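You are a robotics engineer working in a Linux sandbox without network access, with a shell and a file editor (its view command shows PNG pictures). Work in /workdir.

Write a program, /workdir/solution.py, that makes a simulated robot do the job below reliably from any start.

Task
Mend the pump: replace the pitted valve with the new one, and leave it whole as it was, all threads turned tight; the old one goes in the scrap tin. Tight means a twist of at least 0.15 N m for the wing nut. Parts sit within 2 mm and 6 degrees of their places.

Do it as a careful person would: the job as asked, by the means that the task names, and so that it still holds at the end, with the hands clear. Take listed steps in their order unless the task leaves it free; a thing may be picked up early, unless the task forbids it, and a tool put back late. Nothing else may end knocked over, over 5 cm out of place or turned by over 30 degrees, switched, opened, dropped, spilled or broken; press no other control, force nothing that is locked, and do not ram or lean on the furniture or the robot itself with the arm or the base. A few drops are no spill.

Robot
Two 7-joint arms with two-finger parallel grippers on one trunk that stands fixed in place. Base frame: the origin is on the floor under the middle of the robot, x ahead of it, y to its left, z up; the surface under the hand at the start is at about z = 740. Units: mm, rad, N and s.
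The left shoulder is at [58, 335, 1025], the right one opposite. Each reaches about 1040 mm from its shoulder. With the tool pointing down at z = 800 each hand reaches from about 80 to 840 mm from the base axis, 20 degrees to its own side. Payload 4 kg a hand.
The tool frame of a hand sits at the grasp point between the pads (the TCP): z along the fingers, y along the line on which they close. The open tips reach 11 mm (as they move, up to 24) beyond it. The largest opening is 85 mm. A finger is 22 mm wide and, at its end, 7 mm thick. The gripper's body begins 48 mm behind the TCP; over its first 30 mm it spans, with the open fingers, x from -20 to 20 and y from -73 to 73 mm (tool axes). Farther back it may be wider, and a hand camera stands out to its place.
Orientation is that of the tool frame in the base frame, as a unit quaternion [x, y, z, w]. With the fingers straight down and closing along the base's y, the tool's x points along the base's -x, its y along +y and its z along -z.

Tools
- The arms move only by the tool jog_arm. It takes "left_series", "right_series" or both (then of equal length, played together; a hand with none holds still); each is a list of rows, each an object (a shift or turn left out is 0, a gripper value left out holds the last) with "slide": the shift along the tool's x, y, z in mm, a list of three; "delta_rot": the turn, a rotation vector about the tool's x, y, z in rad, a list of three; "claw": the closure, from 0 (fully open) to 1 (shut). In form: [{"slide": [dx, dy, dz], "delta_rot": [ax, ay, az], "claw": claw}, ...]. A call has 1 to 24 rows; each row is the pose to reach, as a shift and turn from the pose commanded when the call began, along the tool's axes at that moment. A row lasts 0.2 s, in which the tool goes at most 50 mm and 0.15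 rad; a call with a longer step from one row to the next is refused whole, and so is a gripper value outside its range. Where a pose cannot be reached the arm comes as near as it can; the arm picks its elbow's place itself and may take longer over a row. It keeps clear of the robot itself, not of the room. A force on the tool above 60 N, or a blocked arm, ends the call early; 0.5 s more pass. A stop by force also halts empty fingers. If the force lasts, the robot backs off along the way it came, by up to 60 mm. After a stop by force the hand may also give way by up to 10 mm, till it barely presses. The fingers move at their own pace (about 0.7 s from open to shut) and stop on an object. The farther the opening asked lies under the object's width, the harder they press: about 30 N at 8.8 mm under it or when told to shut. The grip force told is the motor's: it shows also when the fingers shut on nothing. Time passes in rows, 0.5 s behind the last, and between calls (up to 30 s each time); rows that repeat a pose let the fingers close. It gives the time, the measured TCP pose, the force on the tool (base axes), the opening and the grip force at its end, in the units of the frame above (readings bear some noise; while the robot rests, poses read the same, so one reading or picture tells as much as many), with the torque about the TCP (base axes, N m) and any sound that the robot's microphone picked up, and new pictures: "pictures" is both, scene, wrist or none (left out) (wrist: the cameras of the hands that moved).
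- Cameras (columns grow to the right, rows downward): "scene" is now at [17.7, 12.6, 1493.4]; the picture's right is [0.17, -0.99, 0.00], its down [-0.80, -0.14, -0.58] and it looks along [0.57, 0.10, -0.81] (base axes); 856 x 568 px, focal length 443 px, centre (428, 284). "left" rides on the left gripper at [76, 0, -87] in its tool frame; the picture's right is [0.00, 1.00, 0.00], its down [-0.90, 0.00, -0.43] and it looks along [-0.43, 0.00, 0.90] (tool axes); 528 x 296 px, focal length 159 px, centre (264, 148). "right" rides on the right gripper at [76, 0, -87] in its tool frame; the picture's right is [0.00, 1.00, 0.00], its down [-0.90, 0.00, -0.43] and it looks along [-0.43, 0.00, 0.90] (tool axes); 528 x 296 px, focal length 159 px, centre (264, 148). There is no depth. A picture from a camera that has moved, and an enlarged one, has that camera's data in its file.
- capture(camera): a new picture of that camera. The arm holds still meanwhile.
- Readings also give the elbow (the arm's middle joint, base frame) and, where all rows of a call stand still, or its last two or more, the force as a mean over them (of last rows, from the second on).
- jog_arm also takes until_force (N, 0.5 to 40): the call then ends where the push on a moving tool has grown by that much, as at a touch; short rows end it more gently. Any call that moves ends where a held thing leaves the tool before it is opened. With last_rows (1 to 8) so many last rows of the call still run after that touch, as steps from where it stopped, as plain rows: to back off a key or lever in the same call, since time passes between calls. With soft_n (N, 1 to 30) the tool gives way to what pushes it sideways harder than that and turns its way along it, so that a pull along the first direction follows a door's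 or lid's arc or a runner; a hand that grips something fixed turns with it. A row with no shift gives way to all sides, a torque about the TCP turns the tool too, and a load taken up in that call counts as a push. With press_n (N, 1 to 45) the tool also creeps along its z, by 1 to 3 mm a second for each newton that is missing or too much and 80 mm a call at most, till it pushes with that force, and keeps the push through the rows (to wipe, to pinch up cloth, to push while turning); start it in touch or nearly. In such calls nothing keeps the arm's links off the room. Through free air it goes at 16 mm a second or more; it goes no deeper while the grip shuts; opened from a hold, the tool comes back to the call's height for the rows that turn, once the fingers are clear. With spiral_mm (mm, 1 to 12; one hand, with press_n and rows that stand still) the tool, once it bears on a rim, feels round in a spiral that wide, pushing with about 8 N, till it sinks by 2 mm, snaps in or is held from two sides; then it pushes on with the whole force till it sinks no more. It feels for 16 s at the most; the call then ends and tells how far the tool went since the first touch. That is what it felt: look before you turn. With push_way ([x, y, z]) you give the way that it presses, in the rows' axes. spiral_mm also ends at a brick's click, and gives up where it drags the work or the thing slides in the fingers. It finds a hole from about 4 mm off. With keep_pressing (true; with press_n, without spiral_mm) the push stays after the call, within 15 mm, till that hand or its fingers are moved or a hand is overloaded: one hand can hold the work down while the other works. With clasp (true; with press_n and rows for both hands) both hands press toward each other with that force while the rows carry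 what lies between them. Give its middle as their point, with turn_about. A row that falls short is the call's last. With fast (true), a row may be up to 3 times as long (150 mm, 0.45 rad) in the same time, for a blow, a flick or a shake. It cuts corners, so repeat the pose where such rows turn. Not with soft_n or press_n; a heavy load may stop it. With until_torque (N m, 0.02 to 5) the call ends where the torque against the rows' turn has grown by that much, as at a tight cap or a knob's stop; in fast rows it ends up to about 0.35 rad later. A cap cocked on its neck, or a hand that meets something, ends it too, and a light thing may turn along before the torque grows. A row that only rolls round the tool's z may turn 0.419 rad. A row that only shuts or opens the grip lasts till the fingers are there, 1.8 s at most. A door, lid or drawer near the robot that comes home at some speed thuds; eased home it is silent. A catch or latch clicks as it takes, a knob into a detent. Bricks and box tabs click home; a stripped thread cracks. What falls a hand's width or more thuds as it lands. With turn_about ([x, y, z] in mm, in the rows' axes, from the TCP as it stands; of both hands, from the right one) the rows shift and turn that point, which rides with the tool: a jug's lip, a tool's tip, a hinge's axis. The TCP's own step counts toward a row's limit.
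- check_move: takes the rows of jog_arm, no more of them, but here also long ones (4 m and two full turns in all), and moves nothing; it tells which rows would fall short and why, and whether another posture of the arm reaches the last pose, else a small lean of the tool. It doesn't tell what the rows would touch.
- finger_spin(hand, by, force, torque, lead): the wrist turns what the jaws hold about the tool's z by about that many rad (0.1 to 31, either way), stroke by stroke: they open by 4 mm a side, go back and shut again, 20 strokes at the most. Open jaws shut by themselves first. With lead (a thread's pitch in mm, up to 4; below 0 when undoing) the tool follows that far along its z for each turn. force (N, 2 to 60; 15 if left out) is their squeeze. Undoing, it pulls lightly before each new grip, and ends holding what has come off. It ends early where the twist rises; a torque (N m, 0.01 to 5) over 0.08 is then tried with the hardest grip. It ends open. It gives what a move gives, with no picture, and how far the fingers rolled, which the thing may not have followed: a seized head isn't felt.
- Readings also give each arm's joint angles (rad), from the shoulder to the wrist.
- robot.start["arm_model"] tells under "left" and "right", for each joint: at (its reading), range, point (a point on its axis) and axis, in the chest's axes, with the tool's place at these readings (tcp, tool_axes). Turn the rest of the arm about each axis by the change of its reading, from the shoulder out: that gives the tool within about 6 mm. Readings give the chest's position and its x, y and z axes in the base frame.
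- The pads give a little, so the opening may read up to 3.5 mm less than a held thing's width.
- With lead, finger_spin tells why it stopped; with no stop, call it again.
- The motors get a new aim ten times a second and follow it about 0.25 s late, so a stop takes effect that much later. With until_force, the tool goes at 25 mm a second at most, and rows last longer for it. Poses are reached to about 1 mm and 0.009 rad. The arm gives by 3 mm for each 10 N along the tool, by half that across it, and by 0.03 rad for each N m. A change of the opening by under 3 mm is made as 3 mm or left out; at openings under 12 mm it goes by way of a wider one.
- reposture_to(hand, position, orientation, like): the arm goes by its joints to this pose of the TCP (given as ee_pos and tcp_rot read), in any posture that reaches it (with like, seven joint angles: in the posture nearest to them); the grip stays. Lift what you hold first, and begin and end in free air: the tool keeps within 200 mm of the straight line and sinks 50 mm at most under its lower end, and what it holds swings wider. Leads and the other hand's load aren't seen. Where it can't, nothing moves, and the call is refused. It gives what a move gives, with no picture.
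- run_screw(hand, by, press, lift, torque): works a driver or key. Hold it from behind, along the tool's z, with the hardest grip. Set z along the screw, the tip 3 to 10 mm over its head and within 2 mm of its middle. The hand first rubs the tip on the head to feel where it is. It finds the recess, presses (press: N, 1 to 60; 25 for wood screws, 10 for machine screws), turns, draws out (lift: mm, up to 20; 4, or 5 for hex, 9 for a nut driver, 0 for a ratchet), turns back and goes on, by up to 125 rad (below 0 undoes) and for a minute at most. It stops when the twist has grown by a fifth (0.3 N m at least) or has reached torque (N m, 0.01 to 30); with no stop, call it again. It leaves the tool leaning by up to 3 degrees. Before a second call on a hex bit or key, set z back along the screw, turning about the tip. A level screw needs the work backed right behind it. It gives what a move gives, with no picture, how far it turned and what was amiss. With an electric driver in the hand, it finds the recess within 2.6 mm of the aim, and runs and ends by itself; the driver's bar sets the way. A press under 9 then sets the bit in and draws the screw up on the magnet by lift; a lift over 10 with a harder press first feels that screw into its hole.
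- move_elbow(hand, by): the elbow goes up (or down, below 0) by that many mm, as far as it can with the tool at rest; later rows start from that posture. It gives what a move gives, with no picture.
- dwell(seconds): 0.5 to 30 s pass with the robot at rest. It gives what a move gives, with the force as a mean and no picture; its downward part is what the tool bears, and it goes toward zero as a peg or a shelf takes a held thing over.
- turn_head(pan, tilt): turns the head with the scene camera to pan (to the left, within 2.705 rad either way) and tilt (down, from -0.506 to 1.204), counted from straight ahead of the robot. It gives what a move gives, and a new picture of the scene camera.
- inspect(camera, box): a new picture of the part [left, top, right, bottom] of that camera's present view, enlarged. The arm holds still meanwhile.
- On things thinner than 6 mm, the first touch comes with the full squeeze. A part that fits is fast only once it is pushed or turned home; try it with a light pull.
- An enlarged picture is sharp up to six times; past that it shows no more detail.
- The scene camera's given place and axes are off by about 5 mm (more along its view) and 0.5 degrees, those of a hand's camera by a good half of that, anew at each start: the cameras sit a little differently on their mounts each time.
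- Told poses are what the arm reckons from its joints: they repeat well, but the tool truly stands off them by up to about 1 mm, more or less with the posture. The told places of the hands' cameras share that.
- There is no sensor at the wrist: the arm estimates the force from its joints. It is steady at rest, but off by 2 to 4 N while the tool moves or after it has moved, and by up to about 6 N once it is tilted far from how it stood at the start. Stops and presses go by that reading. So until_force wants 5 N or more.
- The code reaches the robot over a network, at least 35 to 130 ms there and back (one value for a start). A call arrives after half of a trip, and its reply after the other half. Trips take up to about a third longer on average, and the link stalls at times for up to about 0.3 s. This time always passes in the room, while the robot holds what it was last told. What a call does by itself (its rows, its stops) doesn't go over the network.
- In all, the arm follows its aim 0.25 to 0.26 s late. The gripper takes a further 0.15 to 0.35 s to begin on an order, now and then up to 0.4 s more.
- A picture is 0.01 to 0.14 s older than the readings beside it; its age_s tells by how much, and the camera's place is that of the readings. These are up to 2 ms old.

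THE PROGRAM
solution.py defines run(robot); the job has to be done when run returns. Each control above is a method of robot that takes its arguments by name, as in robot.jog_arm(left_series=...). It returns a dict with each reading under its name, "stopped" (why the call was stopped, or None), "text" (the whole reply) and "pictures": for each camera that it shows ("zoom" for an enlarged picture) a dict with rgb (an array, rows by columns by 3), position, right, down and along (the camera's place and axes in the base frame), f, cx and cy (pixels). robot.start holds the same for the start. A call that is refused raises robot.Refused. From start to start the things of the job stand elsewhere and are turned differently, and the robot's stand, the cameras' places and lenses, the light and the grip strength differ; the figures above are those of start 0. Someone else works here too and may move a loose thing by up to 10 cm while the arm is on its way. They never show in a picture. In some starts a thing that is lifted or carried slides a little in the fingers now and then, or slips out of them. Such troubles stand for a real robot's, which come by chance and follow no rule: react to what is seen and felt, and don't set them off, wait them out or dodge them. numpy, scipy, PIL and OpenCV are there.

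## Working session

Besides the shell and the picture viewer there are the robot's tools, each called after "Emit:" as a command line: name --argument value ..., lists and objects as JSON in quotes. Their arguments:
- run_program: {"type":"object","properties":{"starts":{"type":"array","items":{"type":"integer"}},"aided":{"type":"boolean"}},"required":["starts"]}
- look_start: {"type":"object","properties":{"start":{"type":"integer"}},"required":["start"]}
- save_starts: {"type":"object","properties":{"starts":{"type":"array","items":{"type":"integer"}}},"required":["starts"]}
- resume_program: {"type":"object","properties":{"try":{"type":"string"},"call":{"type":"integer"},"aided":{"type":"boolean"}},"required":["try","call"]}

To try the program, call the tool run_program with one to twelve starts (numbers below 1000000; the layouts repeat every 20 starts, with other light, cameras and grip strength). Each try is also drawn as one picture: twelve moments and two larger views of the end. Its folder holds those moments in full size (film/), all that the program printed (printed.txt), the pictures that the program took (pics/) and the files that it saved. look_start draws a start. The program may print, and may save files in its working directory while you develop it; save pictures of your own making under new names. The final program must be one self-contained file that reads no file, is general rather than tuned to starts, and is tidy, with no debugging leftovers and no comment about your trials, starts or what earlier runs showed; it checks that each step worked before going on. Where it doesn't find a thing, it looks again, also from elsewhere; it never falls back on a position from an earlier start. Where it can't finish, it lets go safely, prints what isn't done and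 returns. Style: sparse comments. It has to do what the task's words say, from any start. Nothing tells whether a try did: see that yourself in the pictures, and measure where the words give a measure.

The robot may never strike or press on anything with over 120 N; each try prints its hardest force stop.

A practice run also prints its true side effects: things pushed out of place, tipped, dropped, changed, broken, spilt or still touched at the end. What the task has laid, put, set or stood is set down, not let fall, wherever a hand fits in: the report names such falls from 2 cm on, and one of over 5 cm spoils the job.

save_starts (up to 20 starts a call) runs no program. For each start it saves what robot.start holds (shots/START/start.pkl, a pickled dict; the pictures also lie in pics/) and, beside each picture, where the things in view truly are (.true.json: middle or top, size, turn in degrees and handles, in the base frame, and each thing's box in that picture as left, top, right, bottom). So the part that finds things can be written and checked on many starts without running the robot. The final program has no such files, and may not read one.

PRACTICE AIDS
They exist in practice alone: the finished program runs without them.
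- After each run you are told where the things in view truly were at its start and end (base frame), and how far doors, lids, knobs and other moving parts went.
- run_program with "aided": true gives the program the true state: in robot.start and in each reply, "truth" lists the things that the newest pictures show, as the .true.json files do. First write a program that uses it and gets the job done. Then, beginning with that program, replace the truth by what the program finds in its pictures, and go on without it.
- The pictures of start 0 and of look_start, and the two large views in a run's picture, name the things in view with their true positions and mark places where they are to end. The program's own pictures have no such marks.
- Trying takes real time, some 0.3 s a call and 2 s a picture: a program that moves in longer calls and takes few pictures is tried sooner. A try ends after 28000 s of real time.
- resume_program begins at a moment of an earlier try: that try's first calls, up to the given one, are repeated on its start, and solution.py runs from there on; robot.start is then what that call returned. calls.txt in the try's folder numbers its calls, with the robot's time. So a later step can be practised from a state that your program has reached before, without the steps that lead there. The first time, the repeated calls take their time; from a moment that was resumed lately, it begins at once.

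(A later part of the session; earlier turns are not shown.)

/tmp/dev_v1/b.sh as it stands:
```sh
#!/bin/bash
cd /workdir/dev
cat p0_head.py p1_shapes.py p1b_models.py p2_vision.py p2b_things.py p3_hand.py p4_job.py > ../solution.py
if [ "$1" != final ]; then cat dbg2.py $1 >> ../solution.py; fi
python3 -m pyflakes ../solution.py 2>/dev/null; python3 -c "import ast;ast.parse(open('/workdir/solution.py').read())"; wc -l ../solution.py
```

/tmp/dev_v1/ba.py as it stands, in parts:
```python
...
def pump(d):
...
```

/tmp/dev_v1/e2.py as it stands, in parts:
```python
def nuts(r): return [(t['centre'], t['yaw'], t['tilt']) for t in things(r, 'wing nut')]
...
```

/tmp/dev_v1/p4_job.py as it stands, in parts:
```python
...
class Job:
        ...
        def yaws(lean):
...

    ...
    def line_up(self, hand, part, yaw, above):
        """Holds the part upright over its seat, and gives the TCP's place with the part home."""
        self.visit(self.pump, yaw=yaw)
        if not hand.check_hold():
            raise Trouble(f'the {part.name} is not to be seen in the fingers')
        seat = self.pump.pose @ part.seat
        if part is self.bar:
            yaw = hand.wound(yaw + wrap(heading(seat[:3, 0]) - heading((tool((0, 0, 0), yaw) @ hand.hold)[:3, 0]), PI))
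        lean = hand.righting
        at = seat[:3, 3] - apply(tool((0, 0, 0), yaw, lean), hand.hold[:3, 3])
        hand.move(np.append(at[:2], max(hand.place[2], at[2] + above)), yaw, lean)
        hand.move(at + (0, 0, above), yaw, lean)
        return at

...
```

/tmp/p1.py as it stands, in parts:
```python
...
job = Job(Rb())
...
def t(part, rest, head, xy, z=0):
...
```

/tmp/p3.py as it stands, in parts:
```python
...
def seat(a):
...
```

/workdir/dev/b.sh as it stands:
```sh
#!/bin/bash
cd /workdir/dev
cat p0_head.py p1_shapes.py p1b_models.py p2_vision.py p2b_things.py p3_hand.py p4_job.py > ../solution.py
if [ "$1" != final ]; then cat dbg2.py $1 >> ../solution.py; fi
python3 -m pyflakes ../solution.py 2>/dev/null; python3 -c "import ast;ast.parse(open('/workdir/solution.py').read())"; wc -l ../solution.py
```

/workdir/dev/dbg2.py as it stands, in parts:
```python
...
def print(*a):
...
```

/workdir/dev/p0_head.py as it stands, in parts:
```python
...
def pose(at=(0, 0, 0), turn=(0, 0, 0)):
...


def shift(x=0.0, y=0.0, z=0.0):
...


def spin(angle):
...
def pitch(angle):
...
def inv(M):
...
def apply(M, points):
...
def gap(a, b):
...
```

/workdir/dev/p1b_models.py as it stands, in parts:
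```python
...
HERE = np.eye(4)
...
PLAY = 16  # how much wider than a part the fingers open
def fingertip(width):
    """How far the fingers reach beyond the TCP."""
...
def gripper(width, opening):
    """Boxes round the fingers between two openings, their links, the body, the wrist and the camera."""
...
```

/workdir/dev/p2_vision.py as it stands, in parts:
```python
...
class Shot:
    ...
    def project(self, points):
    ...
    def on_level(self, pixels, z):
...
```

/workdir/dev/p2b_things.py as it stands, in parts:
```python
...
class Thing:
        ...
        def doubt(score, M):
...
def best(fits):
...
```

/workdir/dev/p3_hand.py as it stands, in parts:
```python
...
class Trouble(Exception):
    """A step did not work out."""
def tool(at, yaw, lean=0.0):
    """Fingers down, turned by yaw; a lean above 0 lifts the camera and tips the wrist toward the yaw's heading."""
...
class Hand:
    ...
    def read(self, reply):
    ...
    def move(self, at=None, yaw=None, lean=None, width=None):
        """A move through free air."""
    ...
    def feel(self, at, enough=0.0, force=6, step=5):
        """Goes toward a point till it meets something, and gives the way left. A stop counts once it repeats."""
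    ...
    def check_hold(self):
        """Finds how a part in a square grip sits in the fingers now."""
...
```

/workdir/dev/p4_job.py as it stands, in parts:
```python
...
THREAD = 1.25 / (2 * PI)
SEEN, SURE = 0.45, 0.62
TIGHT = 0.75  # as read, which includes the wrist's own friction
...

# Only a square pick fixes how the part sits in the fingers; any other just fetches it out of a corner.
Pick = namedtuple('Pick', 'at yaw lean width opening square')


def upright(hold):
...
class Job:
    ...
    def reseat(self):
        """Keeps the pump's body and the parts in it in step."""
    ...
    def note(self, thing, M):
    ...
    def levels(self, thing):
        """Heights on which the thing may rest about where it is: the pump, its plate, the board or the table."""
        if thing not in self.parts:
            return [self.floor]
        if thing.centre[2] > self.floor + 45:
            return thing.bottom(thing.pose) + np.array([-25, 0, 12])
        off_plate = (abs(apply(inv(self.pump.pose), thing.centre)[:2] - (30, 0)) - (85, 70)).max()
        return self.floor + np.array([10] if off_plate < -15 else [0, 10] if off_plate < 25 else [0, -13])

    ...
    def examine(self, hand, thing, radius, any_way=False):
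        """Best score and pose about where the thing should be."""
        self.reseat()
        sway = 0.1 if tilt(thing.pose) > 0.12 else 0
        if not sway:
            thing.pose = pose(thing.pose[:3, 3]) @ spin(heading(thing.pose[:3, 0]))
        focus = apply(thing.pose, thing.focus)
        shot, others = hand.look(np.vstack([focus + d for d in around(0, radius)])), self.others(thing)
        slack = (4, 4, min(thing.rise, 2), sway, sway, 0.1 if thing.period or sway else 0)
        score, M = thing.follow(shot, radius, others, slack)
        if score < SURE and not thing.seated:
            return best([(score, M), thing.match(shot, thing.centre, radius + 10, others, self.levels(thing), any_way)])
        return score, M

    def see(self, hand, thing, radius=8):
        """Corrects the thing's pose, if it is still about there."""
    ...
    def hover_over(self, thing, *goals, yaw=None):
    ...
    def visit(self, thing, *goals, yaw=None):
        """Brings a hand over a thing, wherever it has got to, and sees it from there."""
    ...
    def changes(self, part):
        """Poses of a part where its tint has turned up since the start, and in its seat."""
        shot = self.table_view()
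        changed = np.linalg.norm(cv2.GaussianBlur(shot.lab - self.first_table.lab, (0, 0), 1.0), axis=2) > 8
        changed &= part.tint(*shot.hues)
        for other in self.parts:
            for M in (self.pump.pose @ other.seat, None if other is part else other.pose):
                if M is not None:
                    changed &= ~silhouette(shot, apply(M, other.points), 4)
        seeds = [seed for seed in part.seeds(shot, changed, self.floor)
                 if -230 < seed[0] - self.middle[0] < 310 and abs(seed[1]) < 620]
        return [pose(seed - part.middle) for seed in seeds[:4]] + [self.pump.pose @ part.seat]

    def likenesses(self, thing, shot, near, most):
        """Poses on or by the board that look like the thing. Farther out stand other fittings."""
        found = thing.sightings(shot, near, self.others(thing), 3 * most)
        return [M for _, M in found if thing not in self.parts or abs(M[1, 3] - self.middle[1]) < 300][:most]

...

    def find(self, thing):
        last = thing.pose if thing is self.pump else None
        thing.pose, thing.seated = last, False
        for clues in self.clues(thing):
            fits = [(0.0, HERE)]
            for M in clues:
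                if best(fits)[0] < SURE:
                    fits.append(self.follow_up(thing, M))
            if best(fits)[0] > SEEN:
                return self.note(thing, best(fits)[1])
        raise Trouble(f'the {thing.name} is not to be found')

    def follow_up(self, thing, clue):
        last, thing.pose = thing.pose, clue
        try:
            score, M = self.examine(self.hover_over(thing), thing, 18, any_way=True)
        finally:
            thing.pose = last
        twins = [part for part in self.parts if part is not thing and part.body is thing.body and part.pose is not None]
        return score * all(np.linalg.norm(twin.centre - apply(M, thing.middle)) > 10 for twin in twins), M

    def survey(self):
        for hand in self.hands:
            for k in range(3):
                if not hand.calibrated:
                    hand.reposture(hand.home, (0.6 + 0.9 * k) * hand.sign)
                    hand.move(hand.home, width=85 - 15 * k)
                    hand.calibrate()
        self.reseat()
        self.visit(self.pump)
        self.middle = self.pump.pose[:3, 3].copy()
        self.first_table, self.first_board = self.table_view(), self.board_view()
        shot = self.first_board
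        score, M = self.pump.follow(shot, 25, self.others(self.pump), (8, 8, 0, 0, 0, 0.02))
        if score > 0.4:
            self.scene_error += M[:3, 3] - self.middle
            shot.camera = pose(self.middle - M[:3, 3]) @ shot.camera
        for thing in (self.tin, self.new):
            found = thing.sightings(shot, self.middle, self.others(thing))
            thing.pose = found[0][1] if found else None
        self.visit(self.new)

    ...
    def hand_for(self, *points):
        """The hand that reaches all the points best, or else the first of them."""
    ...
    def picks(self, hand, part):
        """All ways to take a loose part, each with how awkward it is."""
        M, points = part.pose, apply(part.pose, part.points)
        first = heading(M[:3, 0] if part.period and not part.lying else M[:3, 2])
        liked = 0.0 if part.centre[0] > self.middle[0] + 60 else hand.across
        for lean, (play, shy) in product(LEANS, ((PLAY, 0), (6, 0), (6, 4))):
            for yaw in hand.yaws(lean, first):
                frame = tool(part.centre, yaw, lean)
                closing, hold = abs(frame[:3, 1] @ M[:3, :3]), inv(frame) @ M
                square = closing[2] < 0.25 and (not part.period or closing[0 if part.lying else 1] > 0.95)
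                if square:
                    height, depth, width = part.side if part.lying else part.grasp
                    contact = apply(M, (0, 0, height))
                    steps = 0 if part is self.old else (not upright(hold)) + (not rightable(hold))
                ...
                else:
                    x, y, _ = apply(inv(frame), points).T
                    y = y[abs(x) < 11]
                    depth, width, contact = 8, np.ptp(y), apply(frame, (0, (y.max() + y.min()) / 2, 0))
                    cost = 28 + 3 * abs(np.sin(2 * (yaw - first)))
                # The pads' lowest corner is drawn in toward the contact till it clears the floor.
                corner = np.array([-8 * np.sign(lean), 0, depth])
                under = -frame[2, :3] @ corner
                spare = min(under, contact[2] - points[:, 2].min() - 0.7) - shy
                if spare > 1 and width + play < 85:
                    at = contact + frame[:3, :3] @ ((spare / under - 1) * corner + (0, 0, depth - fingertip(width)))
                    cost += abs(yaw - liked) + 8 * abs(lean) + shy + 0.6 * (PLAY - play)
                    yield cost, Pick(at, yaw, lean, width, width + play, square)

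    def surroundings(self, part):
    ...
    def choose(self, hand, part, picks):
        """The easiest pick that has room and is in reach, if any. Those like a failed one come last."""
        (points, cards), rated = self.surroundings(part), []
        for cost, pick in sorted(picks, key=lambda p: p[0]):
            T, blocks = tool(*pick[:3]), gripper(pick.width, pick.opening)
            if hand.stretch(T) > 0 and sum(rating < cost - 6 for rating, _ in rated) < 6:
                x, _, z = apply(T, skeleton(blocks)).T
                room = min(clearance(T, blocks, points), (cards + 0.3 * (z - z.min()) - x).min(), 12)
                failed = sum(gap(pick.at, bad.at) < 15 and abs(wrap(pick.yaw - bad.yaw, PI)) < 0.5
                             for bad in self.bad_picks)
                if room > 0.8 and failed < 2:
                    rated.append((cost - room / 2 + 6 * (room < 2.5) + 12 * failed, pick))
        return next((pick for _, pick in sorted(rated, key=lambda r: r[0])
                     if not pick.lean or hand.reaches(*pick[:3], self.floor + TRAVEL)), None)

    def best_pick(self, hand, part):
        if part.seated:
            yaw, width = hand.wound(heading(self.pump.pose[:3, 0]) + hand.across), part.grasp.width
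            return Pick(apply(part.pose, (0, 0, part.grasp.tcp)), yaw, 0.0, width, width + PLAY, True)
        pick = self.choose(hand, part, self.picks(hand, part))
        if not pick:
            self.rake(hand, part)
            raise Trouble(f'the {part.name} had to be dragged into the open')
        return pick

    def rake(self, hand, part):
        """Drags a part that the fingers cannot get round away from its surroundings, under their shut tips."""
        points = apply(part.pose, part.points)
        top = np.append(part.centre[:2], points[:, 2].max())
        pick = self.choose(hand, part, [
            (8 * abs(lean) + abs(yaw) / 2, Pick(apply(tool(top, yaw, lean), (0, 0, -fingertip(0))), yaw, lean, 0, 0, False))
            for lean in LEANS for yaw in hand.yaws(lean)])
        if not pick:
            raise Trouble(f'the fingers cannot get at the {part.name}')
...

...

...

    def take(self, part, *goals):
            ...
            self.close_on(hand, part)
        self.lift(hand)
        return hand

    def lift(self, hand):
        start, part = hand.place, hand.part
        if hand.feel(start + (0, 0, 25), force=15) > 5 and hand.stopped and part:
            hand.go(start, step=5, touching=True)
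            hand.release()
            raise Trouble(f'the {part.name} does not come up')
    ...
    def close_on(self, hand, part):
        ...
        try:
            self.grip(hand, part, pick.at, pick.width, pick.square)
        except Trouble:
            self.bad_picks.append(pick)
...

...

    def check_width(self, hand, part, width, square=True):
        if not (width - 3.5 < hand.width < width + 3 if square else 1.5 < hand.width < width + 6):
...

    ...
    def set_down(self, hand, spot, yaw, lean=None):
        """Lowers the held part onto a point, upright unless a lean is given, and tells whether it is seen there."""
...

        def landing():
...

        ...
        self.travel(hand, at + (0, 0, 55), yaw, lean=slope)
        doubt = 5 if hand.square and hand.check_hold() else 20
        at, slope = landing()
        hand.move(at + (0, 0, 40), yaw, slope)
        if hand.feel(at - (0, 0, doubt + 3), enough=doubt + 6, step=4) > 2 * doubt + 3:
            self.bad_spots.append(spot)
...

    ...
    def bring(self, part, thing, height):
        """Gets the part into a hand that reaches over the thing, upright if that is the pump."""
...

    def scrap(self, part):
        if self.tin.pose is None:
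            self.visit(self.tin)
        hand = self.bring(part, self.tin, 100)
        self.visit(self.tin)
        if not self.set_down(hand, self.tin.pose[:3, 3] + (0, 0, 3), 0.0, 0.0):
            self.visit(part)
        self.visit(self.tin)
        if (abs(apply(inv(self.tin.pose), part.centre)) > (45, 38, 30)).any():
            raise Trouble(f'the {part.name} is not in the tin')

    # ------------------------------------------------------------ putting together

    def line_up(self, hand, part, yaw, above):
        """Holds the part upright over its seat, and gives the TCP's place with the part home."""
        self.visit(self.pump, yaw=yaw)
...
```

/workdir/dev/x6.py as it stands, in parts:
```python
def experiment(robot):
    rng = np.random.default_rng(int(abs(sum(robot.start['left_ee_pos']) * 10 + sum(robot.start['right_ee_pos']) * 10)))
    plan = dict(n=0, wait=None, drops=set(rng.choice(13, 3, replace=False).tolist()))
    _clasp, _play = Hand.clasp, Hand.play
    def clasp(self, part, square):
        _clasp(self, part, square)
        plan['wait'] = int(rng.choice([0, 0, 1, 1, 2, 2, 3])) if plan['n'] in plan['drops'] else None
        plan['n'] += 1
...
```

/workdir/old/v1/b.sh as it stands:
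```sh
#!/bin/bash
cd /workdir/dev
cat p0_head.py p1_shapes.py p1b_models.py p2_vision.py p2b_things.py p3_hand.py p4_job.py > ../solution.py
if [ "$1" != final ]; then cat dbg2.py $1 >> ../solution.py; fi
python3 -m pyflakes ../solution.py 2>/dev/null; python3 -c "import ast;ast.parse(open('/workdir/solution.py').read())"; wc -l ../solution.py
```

```bash
cd /workdir/dev; mkdir -p ../old/v2; cp p*.py ../old/v2/; python3 - <<'E'
s=open('p4_job.py').read()
def rep(old,new):
    global s
    assert s.count(old)==1, (s.count(old), old)
    s=s.replace(old,new)
def between(a,b,new):
    global s
    i=s.index(a); j=s.index(b,i)
    s=s[:i]+new+s[j:]
rep("""# Only a square pick fixes how the part sits in the fingers; any other just fetches it out of a corner.
Pick = namedtuple('Pick', 'at yaw lean width opening square')
""","""# Only a square pick fixes how the part sits in the fingers; any other just fetches it out of a corner.
# The fingers may be stopped short of their goal by a rim beside the part.
Pick = namedtuple('Pick', 'at yaw lean width opening square short')
""")
rep("np.array([-25, 0, 12])","np.array([-20, 0, 12, 28])")
rep("if score < SURE and not thing.seated:","if score < SURE and (thing.period or not thing.seated):")
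between("        seeds = [seed for seed in part.seeds(","    def likenesses",'''        seat = self.pump.pose @ part.seat
        seeds = [seed for seed in part.seeds(shot, changed, self.floor)
                 if -230 < seed[0] - self.middle[0] < 310 and abs(seed[1]) < 560][:4]
        raised = [shot.on_level(shot.project(seed), seat[2, 3] + part.middle[2] + 15) for seed in seeds]
        seeds += [seed for seed in raised if gap(seed, self.pump.pose[:3, 3]) < 65]
        return [seat] + [pose(seed - part.middle) for seed in seeds]

''')
rep('"""Poses of a part where its tint has turned up since the start, and in its seat."""','"""Poses of a part in its seat, and on the board or the pump where its tint has newly turned up."""')
between("    def find(self, thing):","    def survey(self):",'''    def find(self, thing):
        thing.pose, thing.seated = thing.pose if thing is self.pump else None, False
        fits = [(0.0, HERE)]
        for clues in self.clues(thing):
            for M in clues:
                if thing in self.parts or best(fits)[0] < SURE:
                    fits.append(self.follow_up(thing, M))
            if best(fits)[0] > LIKELY:
                break
        if best(fits)[0] < SEEN:
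            raise Trouble(f'the {thing.name} is not to be found')
        self.note(thing, best(fits)[1])

    def follow_up(self, thing, clue):
        """Looks at a clue from close by. A place where the fingers got nothing stays in doubt."""
        last, thing.pose = thing.pose, clue
        try:
            score, M = self.examine(self.hover_over(thing), thing, 18, any_way=True)
        except Trouble:
            score, M = 0.0, clue
        thing.pose = last
        return min(score, LIKELY) if self.failures(apply(M, thing.middle)) > 1 else score, M

    def failures(self, point):
        return sum(gap(pick.at, point) < 30 for pick in self.bad_picks)

''')
rep("SEEN, SURE = 0.45, 0.62","SEEN, LIKELY, SURE = 0.45, 0.5, 0.62")
rep("product(LEANS, ((PLAY, 0), (6, 0), (6, 4))):","product(LEANS, ((PLAY, 0), (6, 0), (6, 0.5), (6, 0.95))):")
rep("""- 0.7) - shy
""","""- 0.7)
""")
rep("""                    cost += abs(yaw - liked) + 8 * abs(lean) + shy + 0.6 * (PLAY - play)
                    yield cost, Pick(at, yaw, lean, width, width + play, square)
""","""                    cost += abs(yaw - liked) + 8 * abs(lean) + 12 * shy ** 2 + 0.6 * (PLAY - play)
                    yield cost, Pick(at, yaw, lean, width, width + play, square, shy * spare)
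""")
rep("T, blocks = tool(*pick[:3]), gripper(","T, blocks = shift(z=pick.short) @ tool(*pick[:3]), gripper(")
rep("0.0, width, width + PLAY, True)","0.0, width, width + PLAY, True, 0)")
between("        pick = self.choose(hand, part, [\n","        if not pick:\n            raise Trouble(f'the fingers cannot","""        tips = [(apply(tool(top, yaw, lean), (0, 0, -fingertip(0))), yaw, lean)
                for lean in LEANS for yaw in hand.yaws(lean)]
        pick = self.choose(hand, part, [(8 * abs(lean) + abs(yaw) / 2, Pick(at, yaw, lean, 0, 0, False, 0))
                                        for at, yaw, lean in tips])
""")
between("        try:\n            self.grip(hand, part, pick.at","    def check_width",'''        try:
            self.grip(hand, part, pick.at, pick.width, pick.square, max(pick.short + 1, 5 if part.lying else 2))
        except Trouble:
            self.bad_picks.append(pick)
            if self.failures(part.centre) == 2 and not part.seated:
                part.pose = None
            raise
        hand.clasp(part, pick.square)

    def grip(self, hand, part, at, width, square=True, short=2):
        if hand.feel(at, enough=short) > short:
            raise Trouble(f'something is in the way of the fingers at the {part.name}')
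        hand.grip(0)
        self.check_width(hand, part, width, square)

''')
rep("""        doubt = 5 if hand.square and hand.check_hold() else 20
        at, slope = landing()
        hand.move(at + (0, 0, 40), yaw, slope)
""","""        doubt = 5 if hand.square and hand.check_hold() else 35
        at, slope = landing()
        hand.move(at + (0, 0, 45), yaw, slope)
""")
between("    def scrap(self, part):","    # ------------------------------------------------------------ putting",'''    def scrap(self, part):
        if self.tin.pose is None:
            self.visit(self.tin)
        for _ in range(4):
            if not (self.holder or part.seated):
                self.visit(part)
                self.visit(self.tin)
                if (abs(apply(inv(self.tin.pose), part.centre)) < (40, 33, 28)).all():
                    return
            hand = self.bring(part, self.tin, 100)
            self.visit(self.tin)
            self.set_down(hand, self.tin.pose[:3, 3] + (0, 0, 3), 0.0, 0.0)
        raise Trouble(f'the {part.name} is not in the tin')

''')
rep("""                self.lift(hand)

    def attempt(self, step, *parts):
        for _ in range(8):
""","""                self.lift(hand)
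        for thing in (self.tin, self.pump):
            if thing.pose is not None and not self.holder:
                self.see(self.hover_over(thing), thing, 25)

    def attempt(self, step, *parts):
        for _ in range(12):
""")
open('p4_job.py','w').write(s)
E
./b.sh; cat > /tmp/p1b.py <<'E'
exec(open('/tmp/p1.py').read().split("for part in (job.nuts[0]")[0])
job.rake = lambda h, p: print('   RAKE')
for p in job.parts: p.seated = False; p.pose = None
job.reseat()
v = job.new
def u(part, tl, head, c):
    part.pose = pose(job.middle + c) @ spin(head) @ pitch(np.radians(tl)) @ pose(-part.middle)
    hand = job.hand_for(part.centre + (0,0,150)); t0 = time.process_time()
    try:
        p = job.best_pick(hand, part)
        print(part.name, tl, head, c, 'at', p.at - part.centre, 'yaw %.2f lean %.2f w %.1f open %.1f sq %d short %.1f cpu %.1f' % (*p[1:], time.process_time() - t0))
    except Trouble as e: print(part.name, tl, head, c, e)
    part.pose = None
for z in (63.5, 65):
  for head in (0.3, 0.9, 1.5, 2.95): u(v, 88, head, (1, 1, z))
u(v, 179, 0, (0,0,62)); u(v, 60, 0.5, (3,0,66)); u(v, 120, 1.5, (0,3,66))
u(job.vessel, 35, -0.2, (-10,-31,115)); u(job.vessel, 90, 0, (5,0,82)); u(job.vessel, 90, 1.57, (0,0,82)); u(job.vessel, 25, 1.0, (3,5,88))
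for xy in ((-78,-22), (-72,-22), (-68,0)): t(job.bar, 0, 1.57, xy)
E
python3 /tmp/p1b.py
```

```text
1669 ../solution.py
new valve 88 0.3 (1, 1, 63.5) at [-0.02 -0.01 14.46] yaw 1.87 lean 0.00 w 36.4 open 42.4 sq 0 short 7.6 cpu 0.7
new valve 88 0.9 (1, 1, 63.5) at [-1.55 -1.96 16.27] yaw 0.90 lean 0.00 w 26.0 open 32.0 sq 1 short 6.6 cpu 0.7
new valve 88 1.5 (1, 1, 63.5) at [-0.18 -2.49 16.27] yaw 1.50 lean 0.00 w 26.0 open 32.0 sq 1 short 6.6 cpu 0.7
new valve 88 2.95 (1, 1, 63.5) at [ 0.02 -0.   14.46] yaw 1.38 lean 0.00 w 36.4 open 42.4 sq 0 short 7.6 cpu 0.8
new valve 88 0.3 (1, 1, 65) at [-0.02 -0.01 14.46] yaw 1.87 lean 0.00 w 36.4 open 42.4 sq 0 short 7.6 cpu 0.7
new valve 88 0.9 (1, 1, 65) at [-1.55 -1.96 16.27] yaw 0.90 lean 0.00 w 26.0 open 32.0 sq 1 short 6.6 cpu 0.7
new valve 88 1.5 (1, 1, 65) at [-0.18 -2.49 16.27] yaw 1.50 lean 0.00 w 26.0 open 32.0 sq 1 short 6.6 cpu 0.7
new valve 88 2.95 (1, 1, 65) at [ 0.02 -0.   14.46] yaw 1.38 lean 0.00 w 36.4 open 42.4 sq 0 short 7.6 cpu 0.7
new valve 179 0 (0, 0, 62) at [-0.04  0.   18.86] yaw 1.57 lean 0.00 w 26.0 open 32.0 sq 1 short 6.6 cpu 0.8
new valve 60 0.5 (3, 0, 66) at [-1.9  -1.04 15.11] yaw 3.64 lean 0.00 w 26.0 open 32.0 sq 1 short 6.6 cpu 0.7
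new valve 120 1.5 (0, 3, 66) at [-0.15 -2.16 17.61] yaw 1.50 lean 0.00 w 26.0 open 32.0 sq 1 short 3.5 cpu 0.7
air vessel 35 -0.2 (-10, -31, 115) at [-3.09  0.63  9.5 ] yaw 2.55 lean 0.00 w 36.0 open 52.0 sq 1 short 0.0 cpu 0.1
air vessel 90 0 (5, 0, 82) at [ 0.2   0.   11.65] yaw 1.57 lean 0.00 w 54.6 open 70.6 sq 0 short 0.0 cpu 0.2
air vessel 90 1.57 (0, 0, 82) at [-0.   -1.11 12.03] yaw 4.71 lean -0.35 w 36.0 open 52.0 sq 1 short 0.0 cpu 0.1
air vessel 25 1.0 (3, 5, 88) at [-0.41  2.77  8.17] yaw 1.39 lean 0.35 w 36.0 open 52.0 sq 1 short 0.0 cpu 0.1
clamp bar      r0 h 1.57 (-78, -22)   left  at [ 0.   -0.   21.33] yaw  1.57 lean  0.00 w  6.0 sq 1 right -0.00 padlow 1.7 cpu 0.2
   RAKE
clamp bar 0 1.57 (-72, -22) the clamp bar had to be dragged into the open
   RAKE
clamp bar 0 1.57 (-68, 0) the clamp bar had to be dragged into the open
```

```bash
cd /workdir/dev; sed -i 's/rng.choice(13, 3, replace=False)/rng.choice(12, 3, replace=False)/; s/\[0, 0, 1, 1, 2, 2, 3\]/[0, 1, 1, 1, 2, 2, 3]/' x6.py; ./b.sh x6.py
```

```text
1696 ../solution.py
```

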